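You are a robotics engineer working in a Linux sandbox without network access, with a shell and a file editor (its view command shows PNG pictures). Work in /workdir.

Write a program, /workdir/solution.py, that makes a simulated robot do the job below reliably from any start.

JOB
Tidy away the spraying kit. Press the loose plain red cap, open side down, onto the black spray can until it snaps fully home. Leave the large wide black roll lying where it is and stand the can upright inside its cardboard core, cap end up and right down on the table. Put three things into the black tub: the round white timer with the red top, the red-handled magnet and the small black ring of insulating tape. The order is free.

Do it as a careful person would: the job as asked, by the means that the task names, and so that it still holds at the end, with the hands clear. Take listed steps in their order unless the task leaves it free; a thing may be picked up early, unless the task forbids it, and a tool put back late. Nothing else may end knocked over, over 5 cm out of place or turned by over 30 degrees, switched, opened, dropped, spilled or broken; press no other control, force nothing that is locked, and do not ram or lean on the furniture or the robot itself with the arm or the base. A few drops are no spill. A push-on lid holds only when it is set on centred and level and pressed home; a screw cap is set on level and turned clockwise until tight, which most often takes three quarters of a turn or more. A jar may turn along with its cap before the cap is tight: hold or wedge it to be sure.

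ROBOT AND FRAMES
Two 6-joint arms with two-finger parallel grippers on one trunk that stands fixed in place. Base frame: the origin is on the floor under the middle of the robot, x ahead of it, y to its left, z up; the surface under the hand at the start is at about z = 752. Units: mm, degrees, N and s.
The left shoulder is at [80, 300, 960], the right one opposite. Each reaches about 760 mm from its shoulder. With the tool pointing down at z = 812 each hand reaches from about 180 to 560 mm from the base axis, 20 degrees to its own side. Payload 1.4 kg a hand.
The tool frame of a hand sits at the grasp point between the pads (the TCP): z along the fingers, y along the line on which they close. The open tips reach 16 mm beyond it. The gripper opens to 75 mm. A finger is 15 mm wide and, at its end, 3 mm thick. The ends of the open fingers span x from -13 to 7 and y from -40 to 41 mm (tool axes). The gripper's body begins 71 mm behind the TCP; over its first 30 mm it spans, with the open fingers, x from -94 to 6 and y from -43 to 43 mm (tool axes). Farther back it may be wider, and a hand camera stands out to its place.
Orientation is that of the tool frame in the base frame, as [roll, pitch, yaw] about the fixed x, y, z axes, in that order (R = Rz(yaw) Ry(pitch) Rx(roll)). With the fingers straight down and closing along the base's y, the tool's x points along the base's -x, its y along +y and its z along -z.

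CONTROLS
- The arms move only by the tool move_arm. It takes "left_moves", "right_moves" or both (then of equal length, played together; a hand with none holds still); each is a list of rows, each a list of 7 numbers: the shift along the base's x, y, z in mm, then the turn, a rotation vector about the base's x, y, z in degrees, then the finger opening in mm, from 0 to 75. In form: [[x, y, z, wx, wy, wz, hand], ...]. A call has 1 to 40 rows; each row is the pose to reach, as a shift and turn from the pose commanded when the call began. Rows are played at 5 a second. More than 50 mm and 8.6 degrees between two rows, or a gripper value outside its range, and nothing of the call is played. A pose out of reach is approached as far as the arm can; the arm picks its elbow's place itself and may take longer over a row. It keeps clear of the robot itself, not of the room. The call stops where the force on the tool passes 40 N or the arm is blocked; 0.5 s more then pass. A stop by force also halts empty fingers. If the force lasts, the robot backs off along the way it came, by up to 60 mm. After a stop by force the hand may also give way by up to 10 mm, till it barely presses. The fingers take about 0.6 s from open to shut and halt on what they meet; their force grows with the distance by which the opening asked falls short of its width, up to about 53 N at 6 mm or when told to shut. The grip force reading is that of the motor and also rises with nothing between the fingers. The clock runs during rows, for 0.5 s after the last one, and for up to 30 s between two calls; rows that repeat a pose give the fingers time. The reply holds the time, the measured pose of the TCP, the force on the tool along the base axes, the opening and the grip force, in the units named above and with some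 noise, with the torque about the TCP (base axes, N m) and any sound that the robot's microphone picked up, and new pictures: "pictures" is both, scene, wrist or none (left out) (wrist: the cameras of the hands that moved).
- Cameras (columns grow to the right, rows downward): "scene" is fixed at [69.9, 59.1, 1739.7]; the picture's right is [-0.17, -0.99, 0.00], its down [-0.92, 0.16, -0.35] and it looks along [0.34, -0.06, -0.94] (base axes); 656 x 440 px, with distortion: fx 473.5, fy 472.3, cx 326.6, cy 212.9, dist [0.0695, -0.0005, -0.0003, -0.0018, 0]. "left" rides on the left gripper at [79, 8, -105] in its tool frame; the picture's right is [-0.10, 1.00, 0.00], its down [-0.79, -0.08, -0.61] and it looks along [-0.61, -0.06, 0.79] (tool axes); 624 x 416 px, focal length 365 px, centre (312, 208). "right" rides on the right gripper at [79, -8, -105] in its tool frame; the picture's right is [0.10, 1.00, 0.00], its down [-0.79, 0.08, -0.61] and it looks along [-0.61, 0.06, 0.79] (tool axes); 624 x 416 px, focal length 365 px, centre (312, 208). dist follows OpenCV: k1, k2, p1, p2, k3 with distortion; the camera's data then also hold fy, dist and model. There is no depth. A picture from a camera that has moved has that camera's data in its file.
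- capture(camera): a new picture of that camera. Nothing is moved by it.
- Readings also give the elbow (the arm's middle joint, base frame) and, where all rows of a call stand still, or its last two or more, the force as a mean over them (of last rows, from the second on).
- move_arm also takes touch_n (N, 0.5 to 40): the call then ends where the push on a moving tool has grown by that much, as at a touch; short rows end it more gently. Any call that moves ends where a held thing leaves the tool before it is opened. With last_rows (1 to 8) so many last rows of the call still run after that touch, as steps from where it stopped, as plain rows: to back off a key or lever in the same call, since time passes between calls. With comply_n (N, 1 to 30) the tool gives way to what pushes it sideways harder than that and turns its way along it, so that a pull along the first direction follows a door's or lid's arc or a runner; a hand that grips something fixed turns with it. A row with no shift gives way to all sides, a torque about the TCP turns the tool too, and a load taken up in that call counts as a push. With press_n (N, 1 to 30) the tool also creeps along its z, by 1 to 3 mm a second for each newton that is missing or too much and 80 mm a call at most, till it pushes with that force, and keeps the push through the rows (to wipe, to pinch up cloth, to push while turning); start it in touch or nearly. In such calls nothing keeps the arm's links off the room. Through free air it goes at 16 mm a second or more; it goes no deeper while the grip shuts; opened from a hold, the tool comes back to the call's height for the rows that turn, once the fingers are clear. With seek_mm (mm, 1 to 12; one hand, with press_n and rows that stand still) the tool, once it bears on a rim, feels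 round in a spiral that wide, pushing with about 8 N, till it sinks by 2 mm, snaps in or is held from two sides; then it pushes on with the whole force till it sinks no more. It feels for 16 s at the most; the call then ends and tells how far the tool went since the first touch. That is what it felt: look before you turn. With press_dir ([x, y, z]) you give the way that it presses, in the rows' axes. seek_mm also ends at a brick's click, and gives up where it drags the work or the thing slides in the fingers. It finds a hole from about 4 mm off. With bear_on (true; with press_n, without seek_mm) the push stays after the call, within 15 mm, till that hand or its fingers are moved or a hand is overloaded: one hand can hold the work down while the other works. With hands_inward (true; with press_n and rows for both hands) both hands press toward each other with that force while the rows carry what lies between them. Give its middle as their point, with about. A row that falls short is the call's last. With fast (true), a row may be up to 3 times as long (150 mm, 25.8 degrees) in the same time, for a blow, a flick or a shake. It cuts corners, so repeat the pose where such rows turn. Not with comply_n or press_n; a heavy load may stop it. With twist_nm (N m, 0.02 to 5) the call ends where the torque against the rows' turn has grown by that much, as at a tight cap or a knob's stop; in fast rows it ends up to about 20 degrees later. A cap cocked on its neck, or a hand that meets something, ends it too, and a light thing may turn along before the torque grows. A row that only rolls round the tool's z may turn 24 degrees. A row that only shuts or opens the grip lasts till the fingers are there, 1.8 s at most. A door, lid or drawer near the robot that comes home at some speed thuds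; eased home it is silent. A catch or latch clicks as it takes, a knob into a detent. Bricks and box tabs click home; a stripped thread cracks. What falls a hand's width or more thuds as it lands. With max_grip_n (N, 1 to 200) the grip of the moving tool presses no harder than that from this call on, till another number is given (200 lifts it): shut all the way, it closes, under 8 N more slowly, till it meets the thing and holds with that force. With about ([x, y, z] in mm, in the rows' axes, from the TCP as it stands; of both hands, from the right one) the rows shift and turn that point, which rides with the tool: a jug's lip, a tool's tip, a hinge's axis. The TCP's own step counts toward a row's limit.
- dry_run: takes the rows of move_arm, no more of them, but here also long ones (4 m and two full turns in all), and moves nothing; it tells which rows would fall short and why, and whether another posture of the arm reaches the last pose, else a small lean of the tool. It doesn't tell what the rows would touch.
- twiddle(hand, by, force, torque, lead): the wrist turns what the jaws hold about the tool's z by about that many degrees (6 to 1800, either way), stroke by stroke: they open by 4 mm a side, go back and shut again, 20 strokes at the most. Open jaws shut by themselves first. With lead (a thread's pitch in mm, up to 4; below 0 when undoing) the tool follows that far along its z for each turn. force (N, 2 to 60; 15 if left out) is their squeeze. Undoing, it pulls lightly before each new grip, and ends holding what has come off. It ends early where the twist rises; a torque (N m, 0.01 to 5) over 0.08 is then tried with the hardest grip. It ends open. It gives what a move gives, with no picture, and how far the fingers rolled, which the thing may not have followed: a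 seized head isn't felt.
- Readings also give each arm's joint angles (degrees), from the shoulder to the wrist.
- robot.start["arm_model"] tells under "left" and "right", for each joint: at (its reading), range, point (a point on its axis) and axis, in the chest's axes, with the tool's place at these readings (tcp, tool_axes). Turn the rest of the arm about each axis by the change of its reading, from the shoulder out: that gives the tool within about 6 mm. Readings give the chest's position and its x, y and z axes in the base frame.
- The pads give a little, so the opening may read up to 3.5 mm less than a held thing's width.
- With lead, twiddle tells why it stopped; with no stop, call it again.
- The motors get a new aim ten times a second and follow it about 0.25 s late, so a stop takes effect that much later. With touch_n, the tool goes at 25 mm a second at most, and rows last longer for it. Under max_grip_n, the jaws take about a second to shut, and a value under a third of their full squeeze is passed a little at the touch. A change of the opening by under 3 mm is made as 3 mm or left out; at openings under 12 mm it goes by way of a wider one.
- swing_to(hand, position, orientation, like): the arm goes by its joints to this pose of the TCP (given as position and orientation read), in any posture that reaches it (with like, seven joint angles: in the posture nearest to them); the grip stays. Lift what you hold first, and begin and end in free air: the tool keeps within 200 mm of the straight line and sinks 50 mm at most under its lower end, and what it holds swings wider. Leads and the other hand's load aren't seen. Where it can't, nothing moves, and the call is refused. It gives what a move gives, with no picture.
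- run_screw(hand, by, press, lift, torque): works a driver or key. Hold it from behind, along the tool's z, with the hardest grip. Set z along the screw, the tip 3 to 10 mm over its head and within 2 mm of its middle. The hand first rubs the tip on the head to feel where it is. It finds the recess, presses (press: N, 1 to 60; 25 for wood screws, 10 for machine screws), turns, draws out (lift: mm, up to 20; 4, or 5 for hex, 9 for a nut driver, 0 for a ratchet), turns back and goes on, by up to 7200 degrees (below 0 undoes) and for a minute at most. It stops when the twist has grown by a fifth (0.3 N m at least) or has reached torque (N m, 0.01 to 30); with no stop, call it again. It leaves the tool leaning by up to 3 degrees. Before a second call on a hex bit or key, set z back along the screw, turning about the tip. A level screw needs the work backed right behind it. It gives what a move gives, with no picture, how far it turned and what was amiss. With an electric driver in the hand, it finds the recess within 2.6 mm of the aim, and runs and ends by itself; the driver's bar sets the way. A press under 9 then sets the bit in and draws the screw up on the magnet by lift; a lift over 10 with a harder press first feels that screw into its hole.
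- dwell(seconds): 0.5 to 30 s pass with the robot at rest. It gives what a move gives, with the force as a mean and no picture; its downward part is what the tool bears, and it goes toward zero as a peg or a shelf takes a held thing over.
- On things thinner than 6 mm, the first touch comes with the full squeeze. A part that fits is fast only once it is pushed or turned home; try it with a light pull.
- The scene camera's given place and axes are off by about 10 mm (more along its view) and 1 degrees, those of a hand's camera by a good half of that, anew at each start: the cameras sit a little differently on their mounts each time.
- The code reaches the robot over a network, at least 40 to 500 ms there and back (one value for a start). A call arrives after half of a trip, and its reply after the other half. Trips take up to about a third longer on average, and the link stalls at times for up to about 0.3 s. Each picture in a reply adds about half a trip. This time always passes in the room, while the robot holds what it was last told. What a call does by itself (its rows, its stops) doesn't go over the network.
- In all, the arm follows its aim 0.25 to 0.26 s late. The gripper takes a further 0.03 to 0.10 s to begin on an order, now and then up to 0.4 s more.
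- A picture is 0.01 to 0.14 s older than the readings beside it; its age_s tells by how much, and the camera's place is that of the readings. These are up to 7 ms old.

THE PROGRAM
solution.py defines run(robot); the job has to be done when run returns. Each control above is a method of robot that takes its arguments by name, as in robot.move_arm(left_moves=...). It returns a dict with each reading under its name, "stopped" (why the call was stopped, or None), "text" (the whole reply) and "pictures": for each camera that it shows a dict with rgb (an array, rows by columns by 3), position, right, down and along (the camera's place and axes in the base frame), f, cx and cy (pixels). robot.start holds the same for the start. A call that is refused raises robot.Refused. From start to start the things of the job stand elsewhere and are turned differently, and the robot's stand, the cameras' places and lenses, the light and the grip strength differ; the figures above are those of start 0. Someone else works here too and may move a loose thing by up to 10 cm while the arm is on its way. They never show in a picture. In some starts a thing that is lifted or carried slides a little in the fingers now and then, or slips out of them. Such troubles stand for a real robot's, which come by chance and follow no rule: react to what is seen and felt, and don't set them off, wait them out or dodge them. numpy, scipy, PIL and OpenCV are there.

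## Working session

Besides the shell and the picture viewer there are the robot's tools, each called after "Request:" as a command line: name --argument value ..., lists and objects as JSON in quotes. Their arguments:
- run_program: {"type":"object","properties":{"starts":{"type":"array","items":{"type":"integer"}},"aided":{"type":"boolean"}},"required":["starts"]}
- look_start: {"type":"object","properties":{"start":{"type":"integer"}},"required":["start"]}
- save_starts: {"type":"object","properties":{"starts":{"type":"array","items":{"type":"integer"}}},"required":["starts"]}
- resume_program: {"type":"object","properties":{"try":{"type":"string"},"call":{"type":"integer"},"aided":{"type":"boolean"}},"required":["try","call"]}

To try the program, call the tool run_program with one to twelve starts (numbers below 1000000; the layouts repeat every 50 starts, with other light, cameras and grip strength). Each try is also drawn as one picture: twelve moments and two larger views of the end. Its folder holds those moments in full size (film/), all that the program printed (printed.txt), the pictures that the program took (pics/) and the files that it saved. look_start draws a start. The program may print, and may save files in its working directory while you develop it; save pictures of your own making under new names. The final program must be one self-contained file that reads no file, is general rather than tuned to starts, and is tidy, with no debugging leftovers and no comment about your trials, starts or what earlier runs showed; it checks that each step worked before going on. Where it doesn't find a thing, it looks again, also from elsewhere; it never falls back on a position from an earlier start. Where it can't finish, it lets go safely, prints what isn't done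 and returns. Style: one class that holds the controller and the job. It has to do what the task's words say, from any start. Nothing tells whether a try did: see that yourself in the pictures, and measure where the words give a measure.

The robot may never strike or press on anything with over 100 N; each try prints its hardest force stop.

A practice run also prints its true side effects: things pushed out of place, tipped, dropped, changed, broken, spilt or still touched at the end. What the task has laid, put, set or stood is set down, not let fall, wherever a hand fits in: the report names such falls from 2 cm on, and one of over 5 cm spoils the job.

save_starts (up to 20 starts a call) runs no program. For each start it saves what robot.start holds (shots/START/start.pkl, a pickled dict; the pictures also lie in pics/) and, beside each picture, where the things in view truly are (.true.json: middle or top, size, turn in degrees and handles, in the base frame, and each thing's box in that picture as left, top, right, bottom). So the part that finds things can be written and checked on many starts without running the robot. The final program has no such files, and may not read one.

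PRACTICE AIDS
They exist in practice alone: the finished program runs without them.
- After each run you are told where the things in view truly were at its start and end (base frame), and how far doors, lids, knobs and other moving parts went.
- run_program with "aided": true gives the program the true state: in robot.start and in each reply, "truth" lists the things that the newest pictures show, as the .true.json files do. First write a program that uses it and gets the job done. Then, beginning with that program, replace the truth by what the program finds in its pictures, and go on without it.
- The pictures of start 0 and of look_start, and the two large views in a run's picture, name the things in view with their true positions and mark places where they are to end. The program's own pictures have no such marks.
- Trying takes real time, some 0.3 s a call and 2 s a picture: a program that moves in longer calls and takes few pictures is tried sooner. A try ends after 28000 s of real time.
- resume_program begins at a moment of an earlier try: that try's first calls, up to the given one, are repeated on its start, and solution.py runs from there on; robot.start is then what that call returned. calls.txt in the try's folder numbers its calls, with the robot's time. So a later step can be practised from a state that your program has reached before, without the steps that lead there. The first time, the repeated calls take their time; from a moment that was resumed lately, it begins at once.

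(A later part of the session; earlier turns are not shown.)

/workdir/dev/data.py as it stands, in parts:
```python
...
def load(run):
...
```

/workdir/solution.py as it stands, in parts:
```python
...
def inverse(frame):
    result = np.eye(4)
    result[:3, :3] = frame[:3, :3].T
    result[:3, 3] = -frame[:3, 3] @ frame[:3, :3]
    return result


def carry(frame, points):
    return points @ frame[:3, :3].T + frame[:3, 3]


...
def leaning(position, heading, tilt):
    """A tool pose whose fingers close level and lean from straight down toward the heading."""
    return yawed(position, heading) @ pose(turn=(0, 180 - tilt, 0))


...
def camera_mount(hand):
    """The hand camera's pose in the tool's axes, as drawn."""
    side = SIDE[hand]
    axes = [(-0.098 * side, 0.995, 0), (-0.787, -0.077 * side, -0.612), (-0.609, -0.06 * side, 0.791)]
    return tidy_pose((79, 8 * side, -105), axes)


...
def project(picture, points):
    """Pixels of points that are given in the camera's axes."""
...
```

View /workdir/runs/019_start36/film.png

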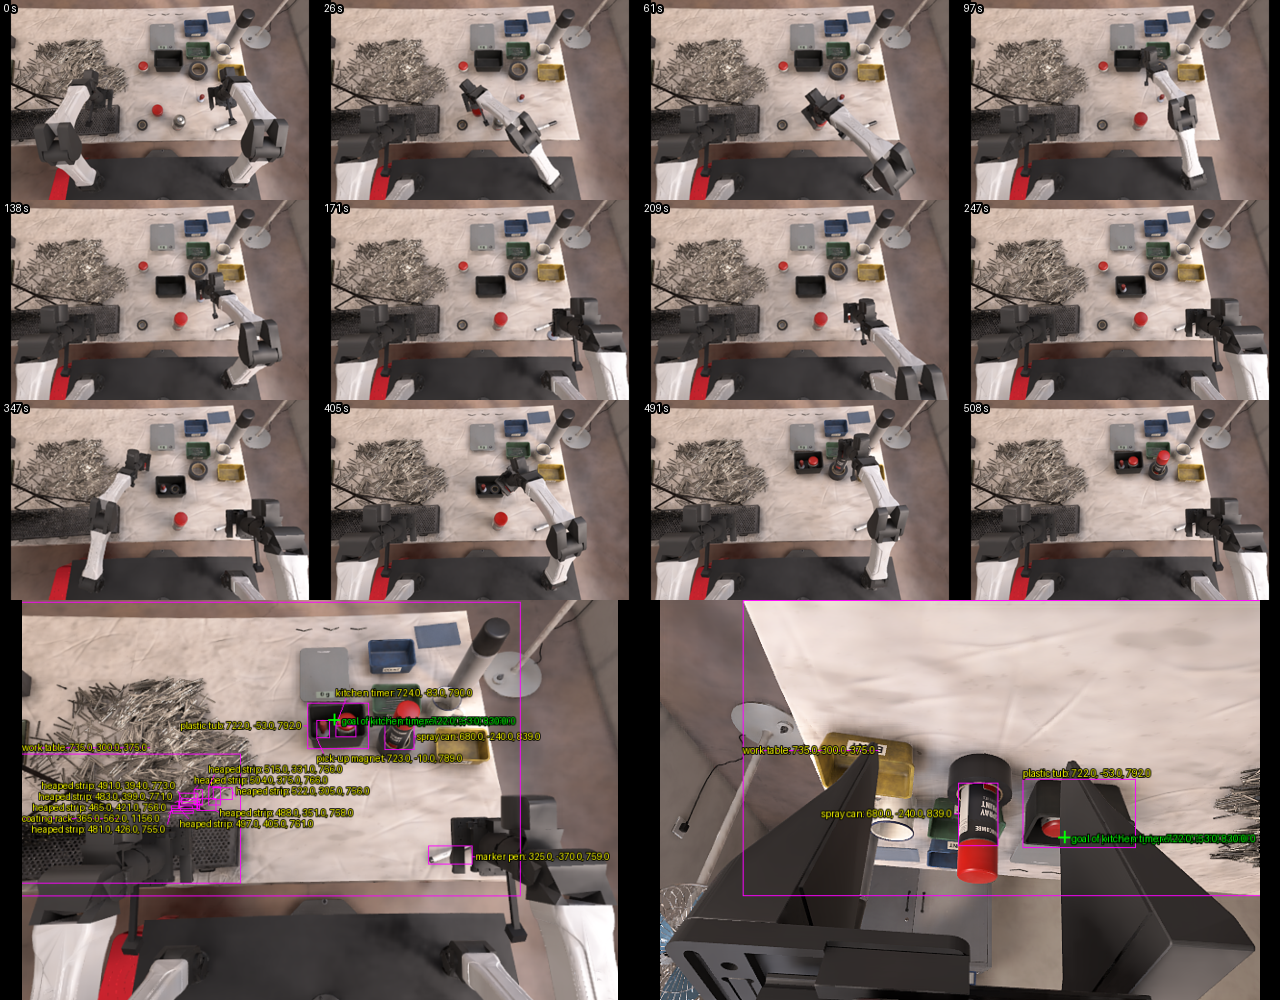

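```bash
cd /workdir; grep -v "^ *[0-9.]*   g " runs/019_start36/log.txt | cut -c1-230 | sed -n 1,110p
```

```text
  2.4   fingers l 75 -> 75.0 grip 0.0
  4.9   fingers r 75 -> 75.0 grip 0.0
  4.9 LOOK 1 scene  
  4.9 search tub 724,-67:0.76 346,284:0.49 787,-238:0.36 580,734:0.31
  4.9 search roll 665,-250:0.79 620,820:0.28 640,-410:0.26 600,790:0.26
  4.9 search cap 405,15:0.86 705,100:0.53 175,410:0.11 670,-260:0.17
  4.9 search timer 690,100:0.89 405,15:0.87 660,-260:0.21 655,-495:0.21
  4.9 search timer 690,100:0.89 670,-255:0.20 655,-490:0.22 470,-265:0.18
  4.9 search tape 320,105:0.80 340,-120:0.46 680,705:0.36 630,745:0.32
  4.9 search can 320,-100:0.63 655,355:0.31 535,695:0.24 740,0:0.28
  4.9 search magnet 480,-250:0.67 670,-480:0.18 155,395:0.21 655,-275:0.14
  4.9   fingers l 75 -> 75.0 grip 0.1
  4.9   fingers r 75 -> 75.0 grip 0.0
  4.9 SURVEY {'tub': [723, -58, 750], 'roll': [665, -246, 750], 'cap': [407, 15, 750], 'timer': [694, 101, 750], 'tape': [326, 106, 750], 'can': [321, -99, 750], 'magnet': [479, -249, 750]} real 30 cpu 7 s, call 3
 14.2 LOOK 2 right roll 0.5/0.00; cap 0.8/0.72; timer 0.7/0.89; tape 0.8/0.89; tub 0.4/0.83; magnet 0.9/0.68; can 0.8/0.58; roll 0.6/0.72  MOVED tub [ 8.8 -0.2 -0. ] MOVED roll [ 8.3  1.5 -0. ] MOVED cap [ 7.3  1.3 -0. ] MOVED tim
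 16.9 LOOK 3 right cap 1.0/0.85; timer 1.0/0.89; tape 1.0/0.90; tub 0.5/0.81; can 0.4/0.76  MOVED tub [ 1.3 -1.9 -0. ] MOVED roll [-1.6 -1.5 -0. ] MOVED timer [ 2.6 -1.9 -0. ]
 20.4 LOOK 4 right roll 0.1/0.00; cap 0.9/0.81; timer 1.0/0.88; tape 1.0/0.87; tub 0.8/0.84; magnet 1.0/0.65; can 1.0/0.58; roll 0.1/0.00  MOVED tub [2.  1.2 0. ] MOVED roll [2.3 0.7 0. ] MOVED can [ 2.3 -0.4  0.1] MOVED magnet [ 
 20.4 PLAN cap right tilt 15 at [ 3.  0. 33.] w 64 from [417.  16. 750.] hd 18 gap 22 -> can [  0.   0. 147.] hd 37 gap 13 score 13.1
 25.0 LOOK 5 right cap 0.8/0.83; timer 0.6/0.91; tape 0.2/0.73; tub 0.3/0.67  MOVED tub [-2.  -0.7  0.1]
 25.0   fingers r 75 -> 75.0 grip 0.0
 29.7 LOOK 6 right cap 0.9/0.64; tape 0.1/0.00; tub 0.1/0.00 
 33.5   fingers r 0 -> 60.9 grip 10.8
 34.9 LOOK 7 right cap 0.6/0.56 d[ 1.5  0.2 -1.   0.4  1.  -0. ]; tape 0.2/0.69; tub 0.2/0.74  MOVED cap [ 1.5  0.7 -1.4]
 41.6 LOOK 8 right cap 0.6/0.84 d[ 0.1 -0.1  0.3  0.3 -0.5 -0.1]; roll 0.8/0.74; timer 1.0/0.87; tape 0.5/0.87; tub 0.3/0.87; magnet 1.0/0.71; can 1.0/0.38 
 45.4 LOOK 9 right cap 0.7/0.76 d[ 0.1  0.1 -0.1  0.4 -0.8  0. ]; roll 0.5/0.70; timer 0.6/0.87; tape 1.0/0.87; tub 0.5/0.77; magnet 0.2/0.74; can 0.3/0.66  MOVED can [-1.4 -1.9  0.1]
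 52.1   fingers r 0 -> 65.0 grip 20.3
 60.6   fingers r 75 -> 75.0 grip 0.0
 63.7 LOOK 10 right roll 0.5/0.71; cap 0.9/0.87; timer 1.0/0.89; tape 1.0/0.89; tub 0.4/0.78; magnet 0.5/0.63; can 0.2/0.67  MOVED cap [-2.2 -1.   1.5]
 63.7   fingers l 75 -> 75.0 grip 0.1
 67.7   fingers r 75 -> 75.0 grip 0.0
 67.7 LOOK 11 scene roll 1.0/0.79; timer 1.0/0.90; tape 1.0/0.85; tub 1.0/0.80; magnet 1.0/0.68; can 1.0/0.83 
 67.7   fingers l 75 -> 75.0 grip 0.0
 67.7   fingers r 75 -> 75.0 grip 0.0
 67.7 SURVEY {'tub': [734, -58, 750], 'roll': [676, -243, 750], 'timer': [705, 103, 750], 'tape': [336, 108, 750], 'can': [332, -98, 750], 'magnet': [489, -246, 750]} real 203 cpu 13 s, call 45
 67.7 SLIDE right tilt 55 at [-87.2  26.6  84.1] from [733.7 -58. ] to [555.4 -61. ] score -5.4
 91.1 LOOK 12 right roll 0.1/0.00; tub 0.4/0.70  MOVED tub [-3.   2.1 -0.2] MOVED roll [-0.5 -2.5  0. ] MOVED timer [ 1.8 -2.7  0. ]
 92.5   fingers r 28 -> 28.6 grip 0.0
 98.9 LOOK 13 right roll 0.3/0.56; tub 0.3/0.50 
101.6   fingers r 0 -> 2.7 grip 28.3
115.9   fingers r 28 -> 27.7 grip 0.0
118.9 LOOK 14 right roll 0.9/0.50; tub 0.4/0.81 
118.9   fingers l 75 -> 75.0 grip 0.1
123.8   fingers r 75 -> 74.8 grip 0.1
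123.8 LOOK 15 scene roll 1.0/0.81; timer 1.0/0.89; tape 1.0/0.85; tub 1.0/0.85; magnet 1.0/0.67; can 1.0/0.83 
123.8   fingers l 75 -> 75.0 grip 0.0
123.8   fingers r 75 -> 74.8 grip 0.1
123.8 SURVEY {'tub': [554, -63, 750], 'roll': [676, -245, 750], 'timer': [707, 101, 750], 'tape': [338, 108, 750], 'can': [332, -98, 750], 'magnet': [489, -247, 750]} real 405 cpu 33 s, call 73
123.8 PLAN magnet right tilt 35 at [-0.3  0.  52. ] w 24 from [ 489. -247.  750.] hd 7 gap 58 -> tub [40. -8.  3.] hd 29 gap 12 score 9.6
137.8 LOOK 16 right roll 0.9/0.71; timer 0.1/0.00; tub 0.4/0.77; magnet 0.6/0.68 
139.6   fingers r 48 -> 47.7 grip 0.0
144.0 LOOK 17 right roll 0.5/0.56; tub 0.3/0.80; magnet 1.0/0.49 
148.1   fingers r 0 -> 24.4 grip 20.8
150.4 LOOK 18 right magnet 0.8/0.56 d[-1.2  0.2  0.2  0.9  0.6 -0.3]; roll 0.3/0.72; tub 0.5/0.84 
153.3 LOOK 19 right magnet 0.8/0.65 d[-0.5 -0.   0.5  0.2 -0.  -0.1]; roll 1.0/0.66; timer 0.2/0.00; tub 0.7/0.34; can 0.1/0.00 MISSED tub
153.3 TROUBLE the tub is no longer where it was
157.4   fingers l 75 -> 75.0 grip 0.0
160.2 LOOK 20 scene roll 1.0/0.81; timer 1.0/0.89; tape 1.0/0.85; tub 1.0/0.85; can 1.0/0.83 
160.2   fingers l 75 -> 75.0 grip 0.1
160.2 SURVEY {'tub': [555, -63, 750], 'roll': [675, -245, 750], 'timer': [707, 101, 750], 'tape': [338, 108, 750], 'can': [332, -98, 750], 'magnet': [239, -301, 1004]} real 524 cpu 46 s, call 93
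160.2 PLAN magnet right tilt 35 at [-0.3  0.  52. ] w 24 -> tub [40.  0.  3.] hd 29 gap 12 score 11.0
164.7 LOOK 21 right magnet 0.8/0.70 d[ 0.4  0.  -0.4 -0.2 -1.7  0.1]; roll 1.0/0.68; tub 0.7/0.29; can 0.2/0.81 MISSED tub
164.7 TROUBLE the tub is no longer where it was
168.7   fingers l 75 -> 75.0 grip 0.0
171.5 LOOK 22 scene roll 1.0/0.81; timer 1.0/0.89; tape 1.0/0.85; tub 1.0/0.85; can 1.0/0.83 
171.5   fingers l 75 -> 75.0 grip 0.1
171.5 SURVEY {'tub': [555, -63, 750], 'roll': [675, -245, 750], 'timer': [707, 101, 750], 'tape': [338, 108, 750], 'can': [332, -97, 751], 'magnet': [240, -301, 1006]} real 559 cpu 48 s, call 100
171.5 PLAN magnet right tilt 35 at [-0.3  0.  52. ] w 24 -> tub [40.  0.  3.] hd 29 gap 12 score 11.0
175.8 LOOK 23 right magnet 0.8/0.65 d[ 2.7  0.1  1.9  0.3 -1.3 -0.1]; roll 1.0/0.68; tub 0.7/0.30; can 0.2/0.82 MISSED tub MOVED magnet [2.2 1.2 1.9]
175.8 TROUBLE the tub is no longer where it was
180.1   fingers l 75 -> 75.0 grip 0.0
182.9 LOOK 24 scene roll 1.0/0.81; timer 1.0/0.89; tape 1.0/0.85; tub 1.0/0.85; can 1.0/0.83 
182.9   fingers l 75 -> 75.0 grip 0.0
182.9 SURVEY {'tub': [555, -63, 750], 'roll': [675, -244, 750], 'timer': [707, 101, 750], 'tape': [338, 108, 750], 'can': [332, -97, 751], 'magnet': [241, -301, 1011]} real 590 cpu 50 s, call 107
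182.9 PLAN magnet right tilt 35 at [-0.3  0.  52. ] w 24 -> tub [40.  0.  3.] hd 29 gap 12 score 11.0
187.2 TROUBLE the magnet has slipped from the fingers
188.4   fingers r 14.0 -> 14.0 grip 0.1
192.1   fingers l 75 -> 75.0 grip 0.0
195.2   fingers r 75 -> 75.0 grip 0.1
195.2 LOOK 25 scene roll 1.0/0.81; timer 1.0/0.89; tape 1.0/0.85; tub 1.0/0.85; can 1.0/0.83 
195.2 search magnet 365,-280:0.64 375,-100:0.28 360,-140:0.30 170,395:0.18
195.2   fingers l 75 -> 75.0 grip 0.1
195.2   fingers r 75 -> 75.0 grip 0.1
195.2 SURVEY {'tub': [554, -63, 750], 'roll': [675, -244, 750], 'timer': [707, 101, 750], 'tape': [338, 108, 750], 'can': [332, -97, 751], 'magnet': [364, -276, 750]} real 619 cpu 52 s, call 115
195.2 PLAN magnet right tilt 35 at [-0.3  0.  52. ] w 24 from [ 364. -276.  750.] hd 5 gap 25 -> tub [40.  0.  3.] hd 29 gap 12 score 9.6
208.8 LOOK 26 right roll 1.0/0.67; tub 0.6/0.72; magnet 0.6/0.67 
210.5   fingers r 48 -> 48.0 grip 0.1
215.0 LOOK 27 right roll 0.8/0.55; tub 0.4/0.81; magnet 1.0/0.49 
218.0   fingers r 0 -> 24.5 grip 20.7
220.3 LOOK 28 right magnet 0.8/0.54 d[-0.2 -0.1  0.1  0.4  0.6 -0.2]; roll 0.3/0.49; tub 0.6/0.78 
223.6 LOOK 29 right magnet 0.8/0.66 d[-0.6 -0.1  0.5  0.2 -0.3 -0.1]; roll 1.0/0.69; tub 0.8/0.29; can 0.2/0.80 MISSED tub
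227.9 LOOK 30 right magnet 0.8/0.63 d[ 0.6 -0.  -0.4 -0.4 -0.5  0.2]; tub 0.3/0.74 
237.5   fingers r 36 -> 35.6 grip 0.3
241.2 LOOK 31 right timer 0.8/0.92; tub 0.4/0.72; magnet 0.3/0.87  MOVED magnet [-1.2 -0.9  3. ]
241.2   fingers l 75 -> 75.0 grip 0.1
246.8   fingers r 75 -> 74.5 grip 0.0
246.8 LOOK 32 scene roll 1.0/0.81; timer 1.0/0.89; tape 1.0/0.85; tub 1.0/0.85; can 1.0/0.83 
246.8   fingers l 75 -> 75.0 grip 0.1
246.8   fingers r 75 -> 74.5 grip 0.0
246.8 SURVEY {'tub': [555, -62, 750], 'roll': [676, -244, 750], 'timer': [707, 102, 750], 'tape': [338, 108, 750], 'can': [332, -97, 751]} real 765 cpu 66 s, call 147
246.8 PLAN tape right tilt 25 at [-5.  23.5 22. ] w 14 from [338. 108. 750.] hd 56 gap 17 -> tub [-32.   0.   3.] hd 11 gap 8 score 5.8
271.8 LOOK 33 right tape 1.0/0.61 
273.3   fingers r 38 -> 38.5 grip 0.1
276.6 LOOK 34 right tape 0.8/0.64 
279.9   fingers r 0 -> 14.8 grip 13.5
281.2 LOOK 35 right tape 0.8/0.53 d[ 2.6  1.  -0.4 -0.3  0.3  0.4]  MOVED tape [ 0.7  2.7 -0.4]
287.4 LOOK 36 right tape 0.7/0.61 d[ 0.6 -0.1 -1.1 -0.  -3.3 -0.1]; roll 0.4/0.56; timer 1.0/0.89; tub 1.0/0.40 
291.7 LOOK 37 right tape 0.7/0.56 d[ 0.8 -0.2 -0.5 -0.3 -0.3  0.1]; roll 0.6/0.60; timer 1.0/0.90; tub 0.4/0.45 
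301.5   fingers r 24 -> 24.4 grip 0.1
305.4 LOOK 38 right roll 0.5/0.59; timer 0.7/0.89; tape 0.7/0.37; tub 0.5/0.43 
305.4   fingers l 75 -> 75.0 grip 0.0
```

```bash
cd /workdir; cat tmp/mont.py | head -20; python tmp/mont.py tmp/m.png 2 runs/019_start36/v19_right.jpg runs/019_start36/v21_right.jpg runs/019_start36/v36_right.jpg runs/019_start36/v37_right.jpg 2>&1 | tail -3
```

```text
import sys, cv2, numpy as np
def mont(files, out, cols=2, scale=1.0, labels=None):
    ims=[cv2.imread(f) if isinstance(f,str) else f for f in files]
    h=max(i.shape[0] for i in ims); w=max(i.shape[1] for i in ims)
    rows=(len(ims)+cols-1)//cols
    M=np.zeros((rows*h,cols*w,3),np.uint8)
    for k,i in enumerate(ims):
        i=i.copy()
        lab=labels[k] if labels else (files[k][-28:] if isinstance(files[k],str) else '')
        cv2.putText(i,lab,(4,14),cv2.FONT_HERSHEY_SIMPLEX,0.45,(0,255,255),1)
        M[(k//cols)*h:(k//cols)*h+i.shape[0],(k%cols)*w:(k%cols)*w+i.shape[1]]=i
    if scale!=1: M=cv2.resize(M,None,fx=scale,fy=scale,interpolation=cv2.INTER_AREA if scale<1 else cv2.INTER_CUBIC)
    cv2.imwrite(out,M)
if __name__=='__main__':
    mont(sys.argv[4:],sys.argv[1],int(sys.argv[2]),float(sys.argv[3]))
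    mont(sys.argv[4:],sys.argv[1],int(sys.argv[2]),float(sys.argv[3]))
                                                   ~~~~~^^^^^^^^^^^^^
ValueError: could not convert string to float: 'runs/019_start36/v19_right.jpg'
```

```bash
cd /workdir; python tmp/mont.py tmp/m.png 2 1 runs/019_start36/v19_right.jpg runs/019_start36/v21_right.jpg runs/019_start36/v36_right.jpg runs/019_start36/v37_right.jpg 2>&1 | tail -3
```

```text
(no output)
```

View /workdir/tmp/m.png

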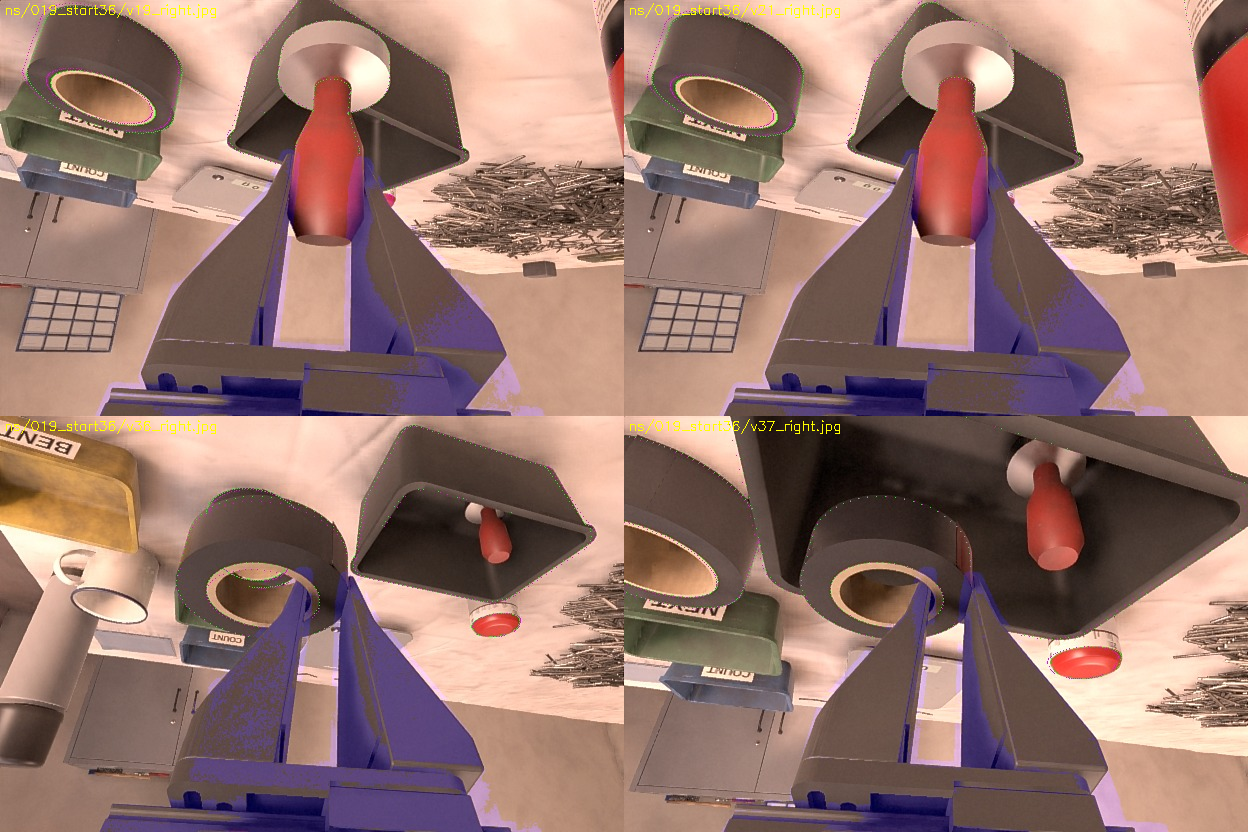

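```bash
cd /workdir/tmp; cat > t_tint.py <<'E'
import pickle,os,numpy as np
ALL=sorted(int(d) for d in os.listdir('/workdir/shots') if d.isdigit())
R={c:[] for c in ('scene','left','right')}
for s in ALL:
    st=pickle.load(open(f'/workdir/shots/{s}/start.pkl','rb'))
    for c in R:
        rgb=np.asarray(st['pictures'][c]['rgb'],float); g=rgb.mean(2); lo,hi=np.percentile(g,(75,92))
        t=rgb[(g>=lo)&(g<=hi)].mean(0); R[c].append((s,*(t/t.mean()),t.mean(),(rgb.max(2)>=254).mean()))
np.set_printoptions(precision=2,suppress=True,linewidth=200)
for c in R:
    a=np.array(R[c]); print(c,'mean',a[:,1:].mean(0),'sd',a[:,1:].std(0))
    o=np.argsort(a[:,1]-a[:,3]); print(a[o[[0,1,2,-4,-3,-2,-1]]]); print(a[a[:,0]==36])
E
python t_tint.py; python - <<'E'
import cv2,numpy as np
im=(cv2.imread('/workdir/runs/019_start36/v19_right.jpg')[...,::-1]/215.)**1.25
for n,(u,v) in dict(tubside=(425,90),tubleft=(262,80),cloth=(520,100),roll=(100,40),mag=(330,170),core=(105,100)).items():
    p=im[v-3:v+4,u-3:u+4].mean((0,1)); print(n,p.round(2),'ptp %.2f lim %.2f'%(np.ptp(p),0.06+0.25*p.mean()),'redness/R %.2f'%((p[0]-p[1:].max())/p[0]))
E
```

```text
scene mean [  1.05   0.98   0.96 191.79   0.02] sd [ 0.03  0.01  0.03 17.18  0.03]
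[[234.     0.98   0.99   1.03 170.51   0.  ]
 [ 71.     1.     0.96   1.03 222.18   0.05]
 [ 86.     1.     0.98   1.02 157.77   0.  ]
 [ 33.     1.1    0.98   0.92 197.68   0.06]
 [  8.     1.11   0.98   0.92 173.54   0.  ]
 [ 15.     1.11   0.98   0.91 196.1    0.01]
 [ 67.     1.15   0.98   0.87 175.71   0.05]]
[[ 36.     1.09   0.98   0.93 193.94   0.  ]]
left mean [  1.07   0.98   0.95 175.02   0.01] sd [ 0.06  0.02  0.04 27.34  0.01]
[[ 27.     0.99   0.97   1.04 167.68   0.  ]
 [ 57.     0.99   0.99   1.02 157.79   0.  ]
 [ 75.     1.     0.98   1.03 177.77   0.  ]
 [178.     1.2    0.96   0.83 116.69   0.  ]
 [155.     1.26   0.89   0.86 135.22   0.02]
 [128.     1.27   0.9    0.83 122.98   0.  ]
 [105.     1.33   0.84   0.83 135.21   0.03]]
[[ 36.     1.05   0.98   0.97 169.51   0.  ]]
right mean [  1.04   0.98   0.97 202.1    0.02] sd [ 0.04  0.01  0.04 22.5   0.06]
[[123.     0.97   0.99   1.03 199.2    0.  ]
 [ 29.     0.99   0.95   1.05 231.72   0.1 ]
 [ 86.     0.98   0.98   1.03 175.53   0.  ]
 [ 38.     1.14   0.96   0.9  131.17   0.  ]
 [ 32.     1.13   0.98   0.89 191.81   0.  ]
 [ 63.     1.13   0.97   0.89 188.3    0.  ]
 [ 36.     1.21   0.96   0.84 211.28   0.29]]
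[[ 36.     1.21   0.96   0.84 211.28   0.29]]
tubside [0.32 0.23 0.18] ptp 0.14 lim 0.12 redness/R 0.28
tubleft [0.47 0.35 0.3 ] ptp 0.17 lim 0.15 redness/R 0.25
cloth [1.24 1.   0.88] ptp 0.36 lim 0.32 redness/R 0.19
roll [0.37 0.27 0.23] ptp 0.14 lim 0.13 redness/R 0.29
mag [0.96 0.3  0.24] ptp 0.73 lim 0.19 redness/R 0.69
core [0.64 0.42 0.27] ptp 0.37 lim 0.17 redness/R 0.35
```

```bash
cd /workdir/tmp; cat t_plan.py | head -40; cat top.py | head -8; ls ../runs/015_start23/ | head; ls ../runs/015_start23/pics 2>/dev/null | head -3; ls ../shots/36
```

```text
import sys,pickle,time,os; sys.path.insert(0,'/workdir'); sys.path.insert(0,'/workdir/tmp'); os.chdir('/workdir/tmp')
from solution import *
from t_scene import true_things, truth
class Fake:
    def capture(s,camera): return {'pictures':{camera:s.start['pictures'][camera]}}
def load(s):
    r=Fake(); r.start=pickle.load(open(f'/workdir/shots/{s}/start.pkl','rb')); J=Debug(r); J.look('scene'); J.find_missing(*J.newest['scene']); T=true_things(s); notes=[]
    for n in J.missing():
        notes.append('no '+n)
        if n in T: J.note(n,yawed([*T[n],TABLE],truth(s)['plastic tub']['yaw']))
    for n in T:
        if math.dist(T[n],J.place_of(n)[:2,3])>45: notes.append('WRONG '+n)
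    J.map_clutter(*J.newest['scene']); J.calibrated=set(SIDE)
    return J,notes
if __name__=='__main__':
  for s in eval(sys.argv[1]):
    t0=time.time(); J,out=load(s); os.replace('map.png',f'map{s}.png')
    for n in ('cap','tape','timer','magnet','can'):
        if n not in J.things or n=='can' and 'roll' not in J.things: continue
        for k in range(3):
            p=J.plan(n)
            if not p: out.append(n+' NONE'); break
            out.append('%s %s%.0f%s %.0f'%(n[:3],p.hand[0],np.degrees(np.arccos(-p.grasp.tool[2,2])),'' if p.spot.host else '~',p.score)); J.relays[n]+=1
            J.note(n,pose(p.spot.position))
            if p.spot.host: break
        if n=='cap': del J.things['cap']; J.capped=True; J.note('can',J.place_of('can'),shape=SHAPES['capped can'])
    print(s,'tub %.0f'%min(math.dist(arm_foot(h)[:2],J.place_of('tub')[:2,3]) for h in SIDE),', '.join(out),'%.0fs'%(time.time()-t0),flush=True)
import sys; sys.path.insert(0,'/workdir/tmp')
from t_plan import *
from mont import mont
def state(s):
    r=Fake(); r.start=pickle.load(open(f'/workdir/shots/{s}/start.pkl','rb')); J=Debug(r); vars(J).update(pickle.load(open(f'/workdir/tmp/states/{s}.pkl','rb'))); return J
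COL={'tub':(0,0,0),'roll':(90,90,90),'cap':(0,0,255),'timer':(0,140,255),'tape':(200,0,0),'can':(0,150,0),'magnet':(255,0,255)}
def px(p): return np.round(np.stack([(520-np.asarray(p)[...,1])*0.35,(950-np.asarray(p)[...,0])*0.35],-1)).astype(np.int32)
def top(J,extra=()):
calls.pkl
calls.txt
film.png
log.txt
map.png
printed.txt
solution.py
v02_left.jpg
v03_left.jpg
v04_left.jpg
pics
start.pkl
```

```bash
cd /workdir; for s in 205 67 30 39 128; do echo "== $s"; grep -v "^ *[0-9.]*   g \|fingers" runs/019_start$s/log.txt | grep -B2 -A1 TROUBLE | cut -c1-210; done
```

```text
== 205
148.3 LOOK 27 right roll 0.2/0.00 
152.3 LOOK 28 right roll 0.4/0.80; tub 0.2/0.00; magnet 0.8/0.22 MISSED magnet
152.3 TROUBLE the magnet is no longer where it was
162.0 LOOK 29 scene roll 1.0/0.64; timer 1.0/0.87; tape 1.0/0.81; tub 1.0/0.77; magnet 0.8/0.58; can 1.0/0.79 
--
187.2 LOOK 30 right roll 0.2/0.00 
191.2 LOOK 31 right roll 0.4/0.80; tub 0.2/0.00; magnet 0.8/0.23 MISSED magnet
191.2 TROUBLE the magnet is no longer where it was
200.9 LOOK 32 scene roll 1.0/0.63; timer 1.0/0.87; tape 1.0/0.81; tub 1.0/0.77; magnet 0.8/0.59; can 1.0/0.79 
--
223.7 LOOK 33 right roll 0.2/0.00 
227.6 LOOK 34 right roll 0.4/0.80; tub 0.2/0.00; magnet 0.8/0.22 MISSED magnet
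227.6 TROUBLE the magnet is no longer where it was
237.4 LOOK 35 scene roll 1.0/0.63; timer 1.0/0.87; tape 1.0/0.81; tub 1.0/0.77; magnet 0.8/0.59; can 1.0/0.80 
--
274.8 LOOK 38 right roll 0.1/0.00 
280.0 LOOK 39 right roll 0.1/0.00 
280.0 TROUBLE the right hand finds no free way
291.2 LOOK 40 scene roll 1.0/0.64; timer 1.0/0.87; tape 1.0/0.81; tub 1.0/0.77; can 1.0/0.81 
== 67
297.5 LOOK 30 left roll 0.2/0.73; magnet 1.0/0.46 
305.9 LOOK 31 left magnet 0.7/0.61 d[ 1.2 -0.2 -1.4  0.  -1.3 -0. ]; roll 0.2/0.00 
305.9 TROUBLE the left hand finds no free way
320.0 LOOK 32 scene roll 1.0/0.82; timer 1.0/0.89; tape 0.9/0.81; tub 1.0/0.81; can 1.0/0.83 
--
499.1 LOOK 48 left timer 1.0/0.85; tub 0.2/0.00  MOVED timer [-4.4  0.1  0.2]
507.3 LOOK 49 left timer 0.9/0.16; tub 0.2/0.59 MISSED timer
507.3 TROUBLE the timer is no longer where it was
517.0 LOOK 50 scene roll 1.0/0.87; timer 1.0/0.00; tub 1.0/0.84; can 1.0/0.82; timer 1.0/0.00 MISSED timer
== 30
472.9 LOOK 59 right can 0.5/0.49 d[-4.  -0.3 -0.7 -0.1  2.1  0. ]  MOVED can [-3.9 -1.1 -0.7]
472.9 LOOK 60 scene roll 0.1/0.00; tub 1.0/0.77; roll 0.1/0.00 
480.1 TROUBLE the can met something on its way down
489.4 LOOK 61 scene roll 1.0/0.80; tub 1.0/0.79 
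== 39
 34.4 LOOK 7 left cap 0.7/0.74 d[ 0.4  0.2  0.1  0.2  0.4 -0.1]; roll 0.2/0.00; tub 0.4/0.71; magnet 0.9/0.71; can 0.1/0.00 
 41.1 LOOK 8 left cap 0.6/0.85 d[-0.4 -0.2 -0.2 -0.3  1.6  0.1]; roll 0.3/0.51; tub 0.3/0.79; magnet 0.8/0.79; can 1.0/0.29 MISSED can
 41.1 TROUBLE the can is no longer where it was
 49.1 LOOK 9 scene roll 1.0/0.86; timer 1.0/0.89; tape 1.0/0.86; tub 1.0/0.80; magnet 1.0/0.70; can 1.0/0.72 
== 128
```

```bash
cd /workdir; python tmp/mont.py tmp/m.png 2 1 runs/019_start205/v28_right.jpg runs/019_start205/v29_scene.jpg runs/019_start205/v39_right.jpg runs/019_start30/v59_right.jpg; sed -n '/^237.4 LOOK 35/,/^330/p' runs/019_start205/log.txt | cut -c1-190 | head -60
```

```text
237.4 LOOK 35 scene roll 1.0/0.63; timer 1.0/0.87; tape 1.0/0.81; tub 1.0/0.77; magnet 0.8/0.59; can 1.0/0.80 
237.4   fingers l 75 -> 75.0 grip 0.1
237.4   fingers r 75 -> 74.8 grip 0.0
237.4 SURVEY {'tub': [466, -325, 750], 'roll': [385, -504, 750], 'timer': [575, -217, 750], 'tape': [523, -105, 750], 'can': [254, -193, 750], 'magnet': [135, -444, 750]} real 649 cpu 76 s, 
237.4 PLAN magnet right tilt 0 at [ 3.  0. 52.] w 24 from [ 135. -444.  750.] hd -87 gap 5 -> tub [40. -8.  3.] hd 93 gap 12 score -0.0
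256.8   fingers r 48 -> 48.0 grip 0.1
261.2   g r [ 135. -447.  934.] miss [ 0.5  0.4 -1.2  0.   0.2  0. ] F [1.3, 1.9, -0.1] b0 o 48.0 
262.6   g r [ 135. -447.  859.] miss [-2.1  1.1  0.8  0.   0.   0.1] F [0.9, 1.1, 1.1] b0 o 48.0 
262.6 LOOK 36 right roll 0.2/0.00 
264.4   g r [ 133. -446.  935.] miss [ 1.7  0.8 -1.4  0.2  0.3 -0. ] F [0.5, 0.3, -2.4] b0 o 48.0 
266.4   g r [ 262. -399.  859.] miss [-2.1 -0.1  1.3 -0.1 -0.3 -0.1] F [-5.2, 1.7, -0.1] b0 o 48.0 
266.4 LOOK 37 right roll 0.4/0.81; tub 0.2/0.00; magnet 0.8/0.20 MISSED magnet
268.8   g r [ 135. -447.  934.] miss [-1.   0.9 -1.9  0.   0.1  0. ] F [1.2, 1.6, -2.1] b0 o 48.0 
270.2   g r [ 135. -447.  859.] miss [ 1.6 -1.9  0.7  0.  -0.2 -0.2] F [-1.7, -0.3, 1.2] b0 o 48.0 
270.2   fingers r 48 -> 48.0 grip 0.0
271.4   g r [ 135. -447.  844.] miss [ 0.6 -0.9  0.2  0.  -0.1  0. ] F [-0.1, -0.9, 1.6] b0 o 48.0 
272.6   g r [ 135. -447.  828.] miss [ 0.1  0.7 -1.1  0.  -0.1 -0.2] F [-0.3, 0.5, 2.5] b0 o 48.0 
273.8   g r [ 135. -447.  811.] miss [-0.2 -0.5  0.4  0.1  0.2 -0.1] F [1.2, -0.6, 2.4] b0 o 48.0 
274.8   g r [ 135. -447.  804.] miss [0.3 0.1 0.1 0.  0.2 0.1] F [1.1, 0.6, 1.1] b0 o 48.0 
274.8 LOOK 38 right roll 0.1/0.00 
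277.6   fingers r 0 -> 24.2 grip 21.2
278.6   g r [ 135. -447.  805.] miss [-0.7  2.5  0.2  0.   0.6 -0. ] F [0.2, 0.0, -3.4] b1 o 24.2 
280.0   g r [ 135. -447.  833.] miss [ 1.7 -2.2  0.1 -0.1 -0.4  0.2] F [0.3, 0.0, -3.7] b1 o 24.2 
280.0 LOOK 39 right roll 0.1/0.00 
280.0 TROUBLE the right hand finds no free way
282.0   g r [ 137. -449.  841.] miss [-0.   0.1  0.3 -0.1 -0.1  0. ] F [-0.2, 1.1, -3.0] b1 o 24.2 
283.0   g r [ 137. -449.  855.] miss [-0.2 -0.2  0.2 -0.1 -0.1  0. ] F [-0.8, 1.5, -4.0] b1 o 24.2 
284.8   g r [ 137. -449.  923.] miss [-0.1  0.2  0.6  0.2  0.   0.1] F [0.1, -0.4, -3.0] b1 o 24.2 
284.8   fingers l 75 -> 75.0 grip 0.0
285.8   g r [ 137. -449.  939.] miss [-0.1  0.1  0.6  0.  -0.  -0. ] F [-0.5, 0.1, -5.6] b1 o 24.2 
291.2   g r [ 255. -300. 1060.] miss [ 0.1 -0.6 -0.3  0.1 -0.  -0.2] F [-1.4, -1.4, -3.1] b1 o 24.2 
291.2 LOOK 40 scene roll 1.0/0.64; timer 1.0/0.87; tape 1.0/0.81; tub 1.0/0.77; can 1.0/0.81 
291.2   fingers l 75 -> 75.0 grip 0.1
291.2 SURVEY {'tub': [466, -325, 750], 'roll': [385, -504, 750], 'timer': [575, -217, 750], 'tape': [523, -105, 750], 'can': [254, -193, 750], 'magnet': [273, -301, 1010]} real 803 cpu 96 s,
291.2 PLAN magnet right tilt 0 at [ 3.  0. 52.] w 24 -> tub [-40.   0.   3.] hd -6 gap 12 score 10.8
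294.7   g r [ 391. -334.  961.] miss [-1.9  1.4 -0.6 -0.2 -0.4 -0.2] F [-4.9, 0.0, -1.8] b1 o 24.2 
294.7 LOOK 41 right magnet 0.7/0.73 d[-3.8 -0.   2.7  0.7  2.9 -0. ]; roll 0.6/0.78; timer 0.5/0.89; tape 1.0/0.89; tub 0.8/0.75  MOVED magnet [-3.3  0.6  2.6]
296.9   g r [ 433. -339.  914.] miss [ 2.  -0.6  0.8 -0.1  0.  -0.1] F [-5.1, 1.7, -1.6] b1 o 24.2 
297.9   g r [ 433. -339.  899.] miss [ 0.2 -1.2 -1.7  0.1  0.4  0.4] F [1.2, -0.2, 1.5] b1 o 24.2 
297.9 LOOK 42 right magnet 0.7/0.73 d[ 0.1 -0.  -0.3  0.   0.3  0. ]; roll 0.3/0.72; timer 0.5/0.90; tape 0.5/0.89; tub 0.6/0.77  MOVED tub [ 3.  -0.3  0.1]
299.7   g r [ 436. -340.  893.] miss [-1.2  0.2  2.1  0.1  0.  -0.1] F [-3.0, 0.2, -0.1] b1 o 24.2 
301.1   g r [ 436. -340.  865.] miss [-0.1 -0.2  0.8  0.1 -0.5 -0.1] F [-0.7, -1.0, 0.9] b1 o 24.2 
302.3   g r [ 436. -340.  849.] miss [-0.9  0.1 -0.1 -0.1  0.   0.2] F [-1.7, 0.1, 0.4] b1 o 24.2 
303.5   g r [ 436. -340.  833.] miss [ 0.4 -0.5  0.7  0.   0.2  0.1] F [-0.8, 0.6, 0.8] b1 o 24.2 
304.7   g r [ 436. -340.  818.] miss [ 0.6  0.3 -0.6  0.   0.  -0.1] F [0.5, -0.5, -0.1] b1 o 24.2 
305.9   g r [ 436. -340.  803.] miss [-0.2  0.1  3.9  0.   0.  -0.1] F [2.4, -1.0, 3.6] b1 o 24.2 
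306.9   g r [ 436. -340.  803.] miss [-0.8 -0.5  3.3  0.   0.1 -0. ] F [-0.3, -0.9, 4.4] b1 o 24.2 
307.9   g r [ 435. -340.  806.] miss [-1.7  0.6 -0.9  0.   0.4 -0. ] F [1.1, -0.3, 6.2] b0 o 24.2 
309.4   fingers r 36 -> 36.1 grip 0.0
310.4   g r [ 434. -340.  811.] miss [-1.6  0.7 -6.2 -0.1  0.4 -0. ] F [1.5, 0.7, -4.0] b0 o 36.1 
311.6   g r [ 434. -340.  825.] miss [ 1.2 -1.  -0.3 -0.  -0.2  0.1] F [-1.3, 0.1, -1.5] b0 o 36.1 
313.4   g r [ 434. -340.  898.] miss [ 0.7  1.2  0.4 -0.  -0.2 -0.2] F [-0.3, -0.2, -2.8] b0 o 36.1 
313.4 LOOK 43 right roll 0.3/0.69; timer 0.5/0.84; tape 0.5/0.88; tub 0.6/0.84; magnet 1.0/0.73  MOVED magnet [3.9 0.3 2.1]
313.4   fingers l 75 -> 75.0 grip 0.0
316.5   g r [ 255. -300. 1060.] miss [ 1.5  0.5  1.4 -0.2 -0.2  0.2] F [-0.4, -1.0, -1.8] b0 o 36.1 
317.7   fingers r 75 -> 75.0 grip 0.1
317.7 LOOK 44 scene roll 1.0/0.61; timer 1.0/0.87; tape 1.0/0.81; tub 1.0/0.77; can 1.0/0.79 
317.7   fingers l 75 -> 75.0 grip 0.1
317.7   fingers r 75 -> 75.0 grip 0.1
317.7 SURVEY {'tub': [467, -326, 750], 'roll': [385, -504, 750], 'timer': [575, -217, 750], 'tape': [522, -105, 749], 'can': [254, -193, 750]} real 879 cpu 99 s, call 178
```

View /workdir/tmp/m.png

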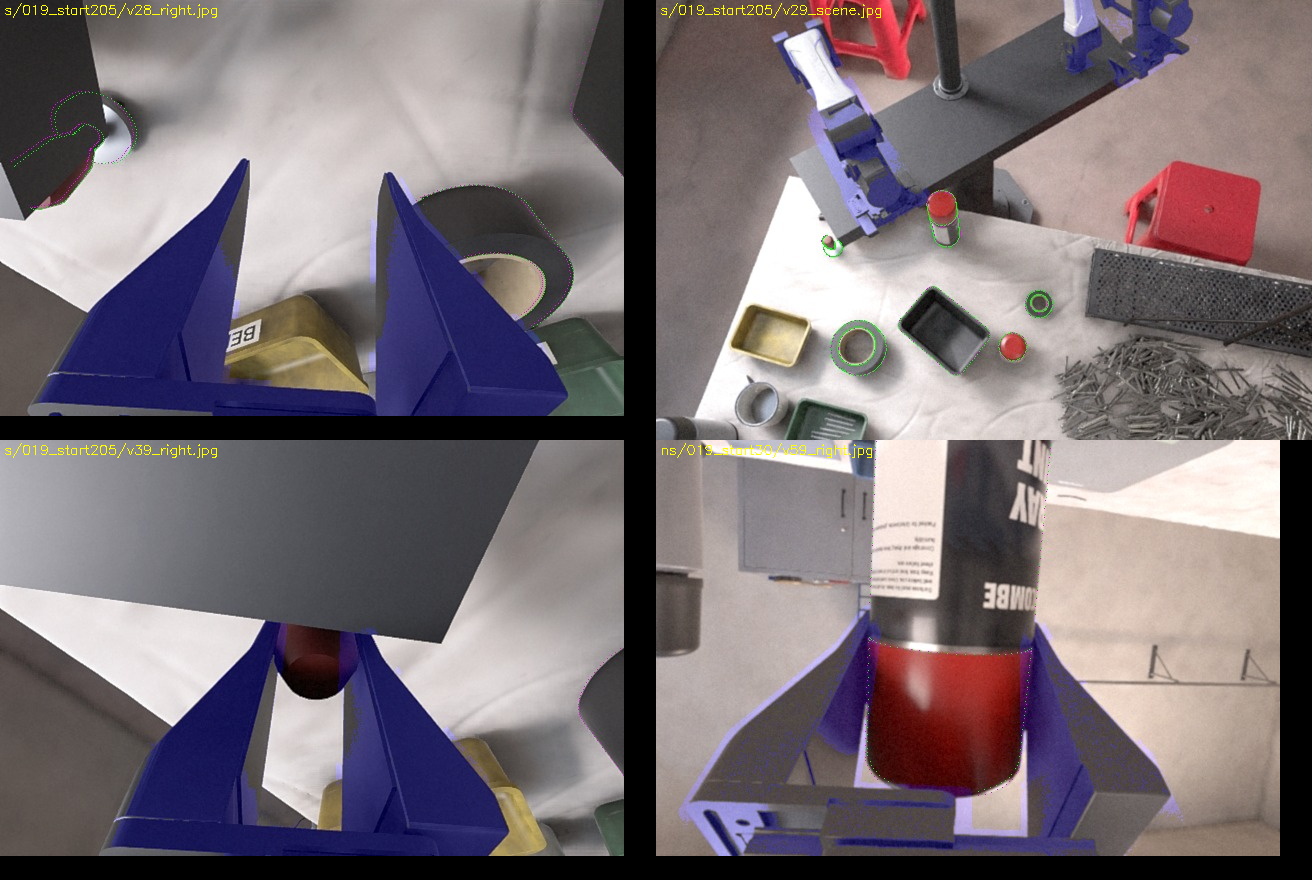

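```bash
cd /workdir; grep -h "TROUBLE" runs/01[3459]*/log.txt | sed 's/^ *[0-9.]* TROUBLE //' | sort | uniq -c | sort -rn; for f in $(grep -l "has slipped" runs/01[23459]*/log.txt); do echo $f; grep -B2 "has slipped" $f | cut -c1-150; done; python - <<'E'
from solution import *
pic=Record(focal=np.array([365,365.]),bend=None,centre=np.array([312,208.]))
cam=leaning((260,-399,860),-87,0)@camera_mount('right')
for z in (862,855,840,830,820,810,800): print(z,project(pic,carry(inverse(cam),np.array([162,-434,z]))).round())
print(project(pic,carry(inverse(cam),np.array([135,-447,750]))).round())
E
```

```text
     17 the magnet is no longer where it was
      6 the can is no longer where it was
      5 the timer is no longer where it was
      4 the magnet has slipped from the fingers
      4 the magnet has slid in the fingers
      3 the tub is no longer where it was
      2 the timer has slid in the fingers
      2 the tape met something on its way down
      2 the can met something on its way down
      2 the can has slid in the fingers
      1 the timer has slipped from the fingers
      1 the tape is no longer where it was
      1 the tape has slipped from the fingers
      1 the roll is no longer where it was
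      1 the right hand finds no free way
      1 the left hand finds no free way
runs/013_start6/log.txt
219.3   g r [ 599. -363.  849.] miss [-0.9  0.8 -0.4  0.  -0.  -0. ] F [0.8, 0.3, -4.3] b1 o 24.0 
222.6   g r [ 365. -103.  932.] miss [ 121.7 -130.3  -37.     4.9   -1.7   11.2] F [-0.2, -0.1, -0.6] b1 o 0.0 stopped in row 8 (right hand): the held
222.6 TROUBLE the magnet has slipped from the fingers
runs/014_start21/log.txt
271.9 LOOK 32 left tape 0.8/0.74 d[ 0.2 -0.9 -0.1  0.1  0.1 -0.1]; roll 0.4/0.53; timer 0.4/0.80; tub 0.7/0.79 
275.9   g l [461. 205. 902.] miss [ 1.1  0.4  1.6  0.1 -0.8 -0.2] F [0.9, 0.0, 0.1] b0 o 0.0 stopped in row 7 (left hand): the held thing left the too
275.9 TROUBLE the tape has slipped from the fingers
runs/015_start34/log.txt
410.3 LOOK 43 right magnet 0.8/0.42 d[ 0.4  0.1  0.1  0.5 -0.1 -0.1]; roll 0.4/0.87 
413.9   g r [ 502. -328.  883.] miss [ 3.6 -0.8 -1.3  0.2 -1.1 -0.1] F [0.3, 0.1, -0.3] b1 o 0.0 stopped in row 4 (right hand): the held thing left th
413.9 TROUBLE the magnet has slipped from the fingers
--
488.2   g r [ 499. -332.  813.] miss [ 2.   0.6  0.9 -0.  -0.6 -0.3] F [-0.9, -0.4, -5.3] b1 o 24.9 
490.4   g r [ 499. -332.  841.] miss [ 5.4 -1.6  6.1  0.5 -1.4 -0.7] F [0.2, 0.3, 0.0] b1 o 0.0 stopped in row 4 (right hand): the held thing left the
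490.4 TROUBLE the magnet has slipped from the fingers
runs/019_start30/log.txt
338.7   g l [656. 238. 798.] miss [-0.2 -0.1 -0.6  0.1  0.1  0.1] F [8.5, -0.6, -2.2] b1 o 61.5 
340.8   g l [656. 238. 826.] miss [ 6.3 -0.4 13.1  0.  -1.5  0. ] F [3.8, -0.8, -0.4] b1 o 45.6 stopped in row 4 (left hand): the held thing left the 
340.8 TROUBLE the timer has slipped from the fingers
runs/019_start36/log.txt
182.9 PLAN magnet right tilt 35 at [-0.3  0.  52. ] w 24 -> tub [40.  0.  3.] hd 29 gap 12 score 11.0
187.2   g r [ 419. -168.  930.] miss [-52.3 -44.3  48.3   4.9   3.4   8.4] F [-0.1, -0.6, 0.6] b1 o 0.0 stopped in row 8 (right hand): the held thing 
187.2 TROUBLE the magnet has slipped from the fingers
862 [ 50. 248.]
855 [ 60. 236.]
840 [ 79. 213.]
830 [ 90. 199.]
820 [100. 187.]
810 [109. 176.]
800 [117. 165.]
[110. 137.]
```

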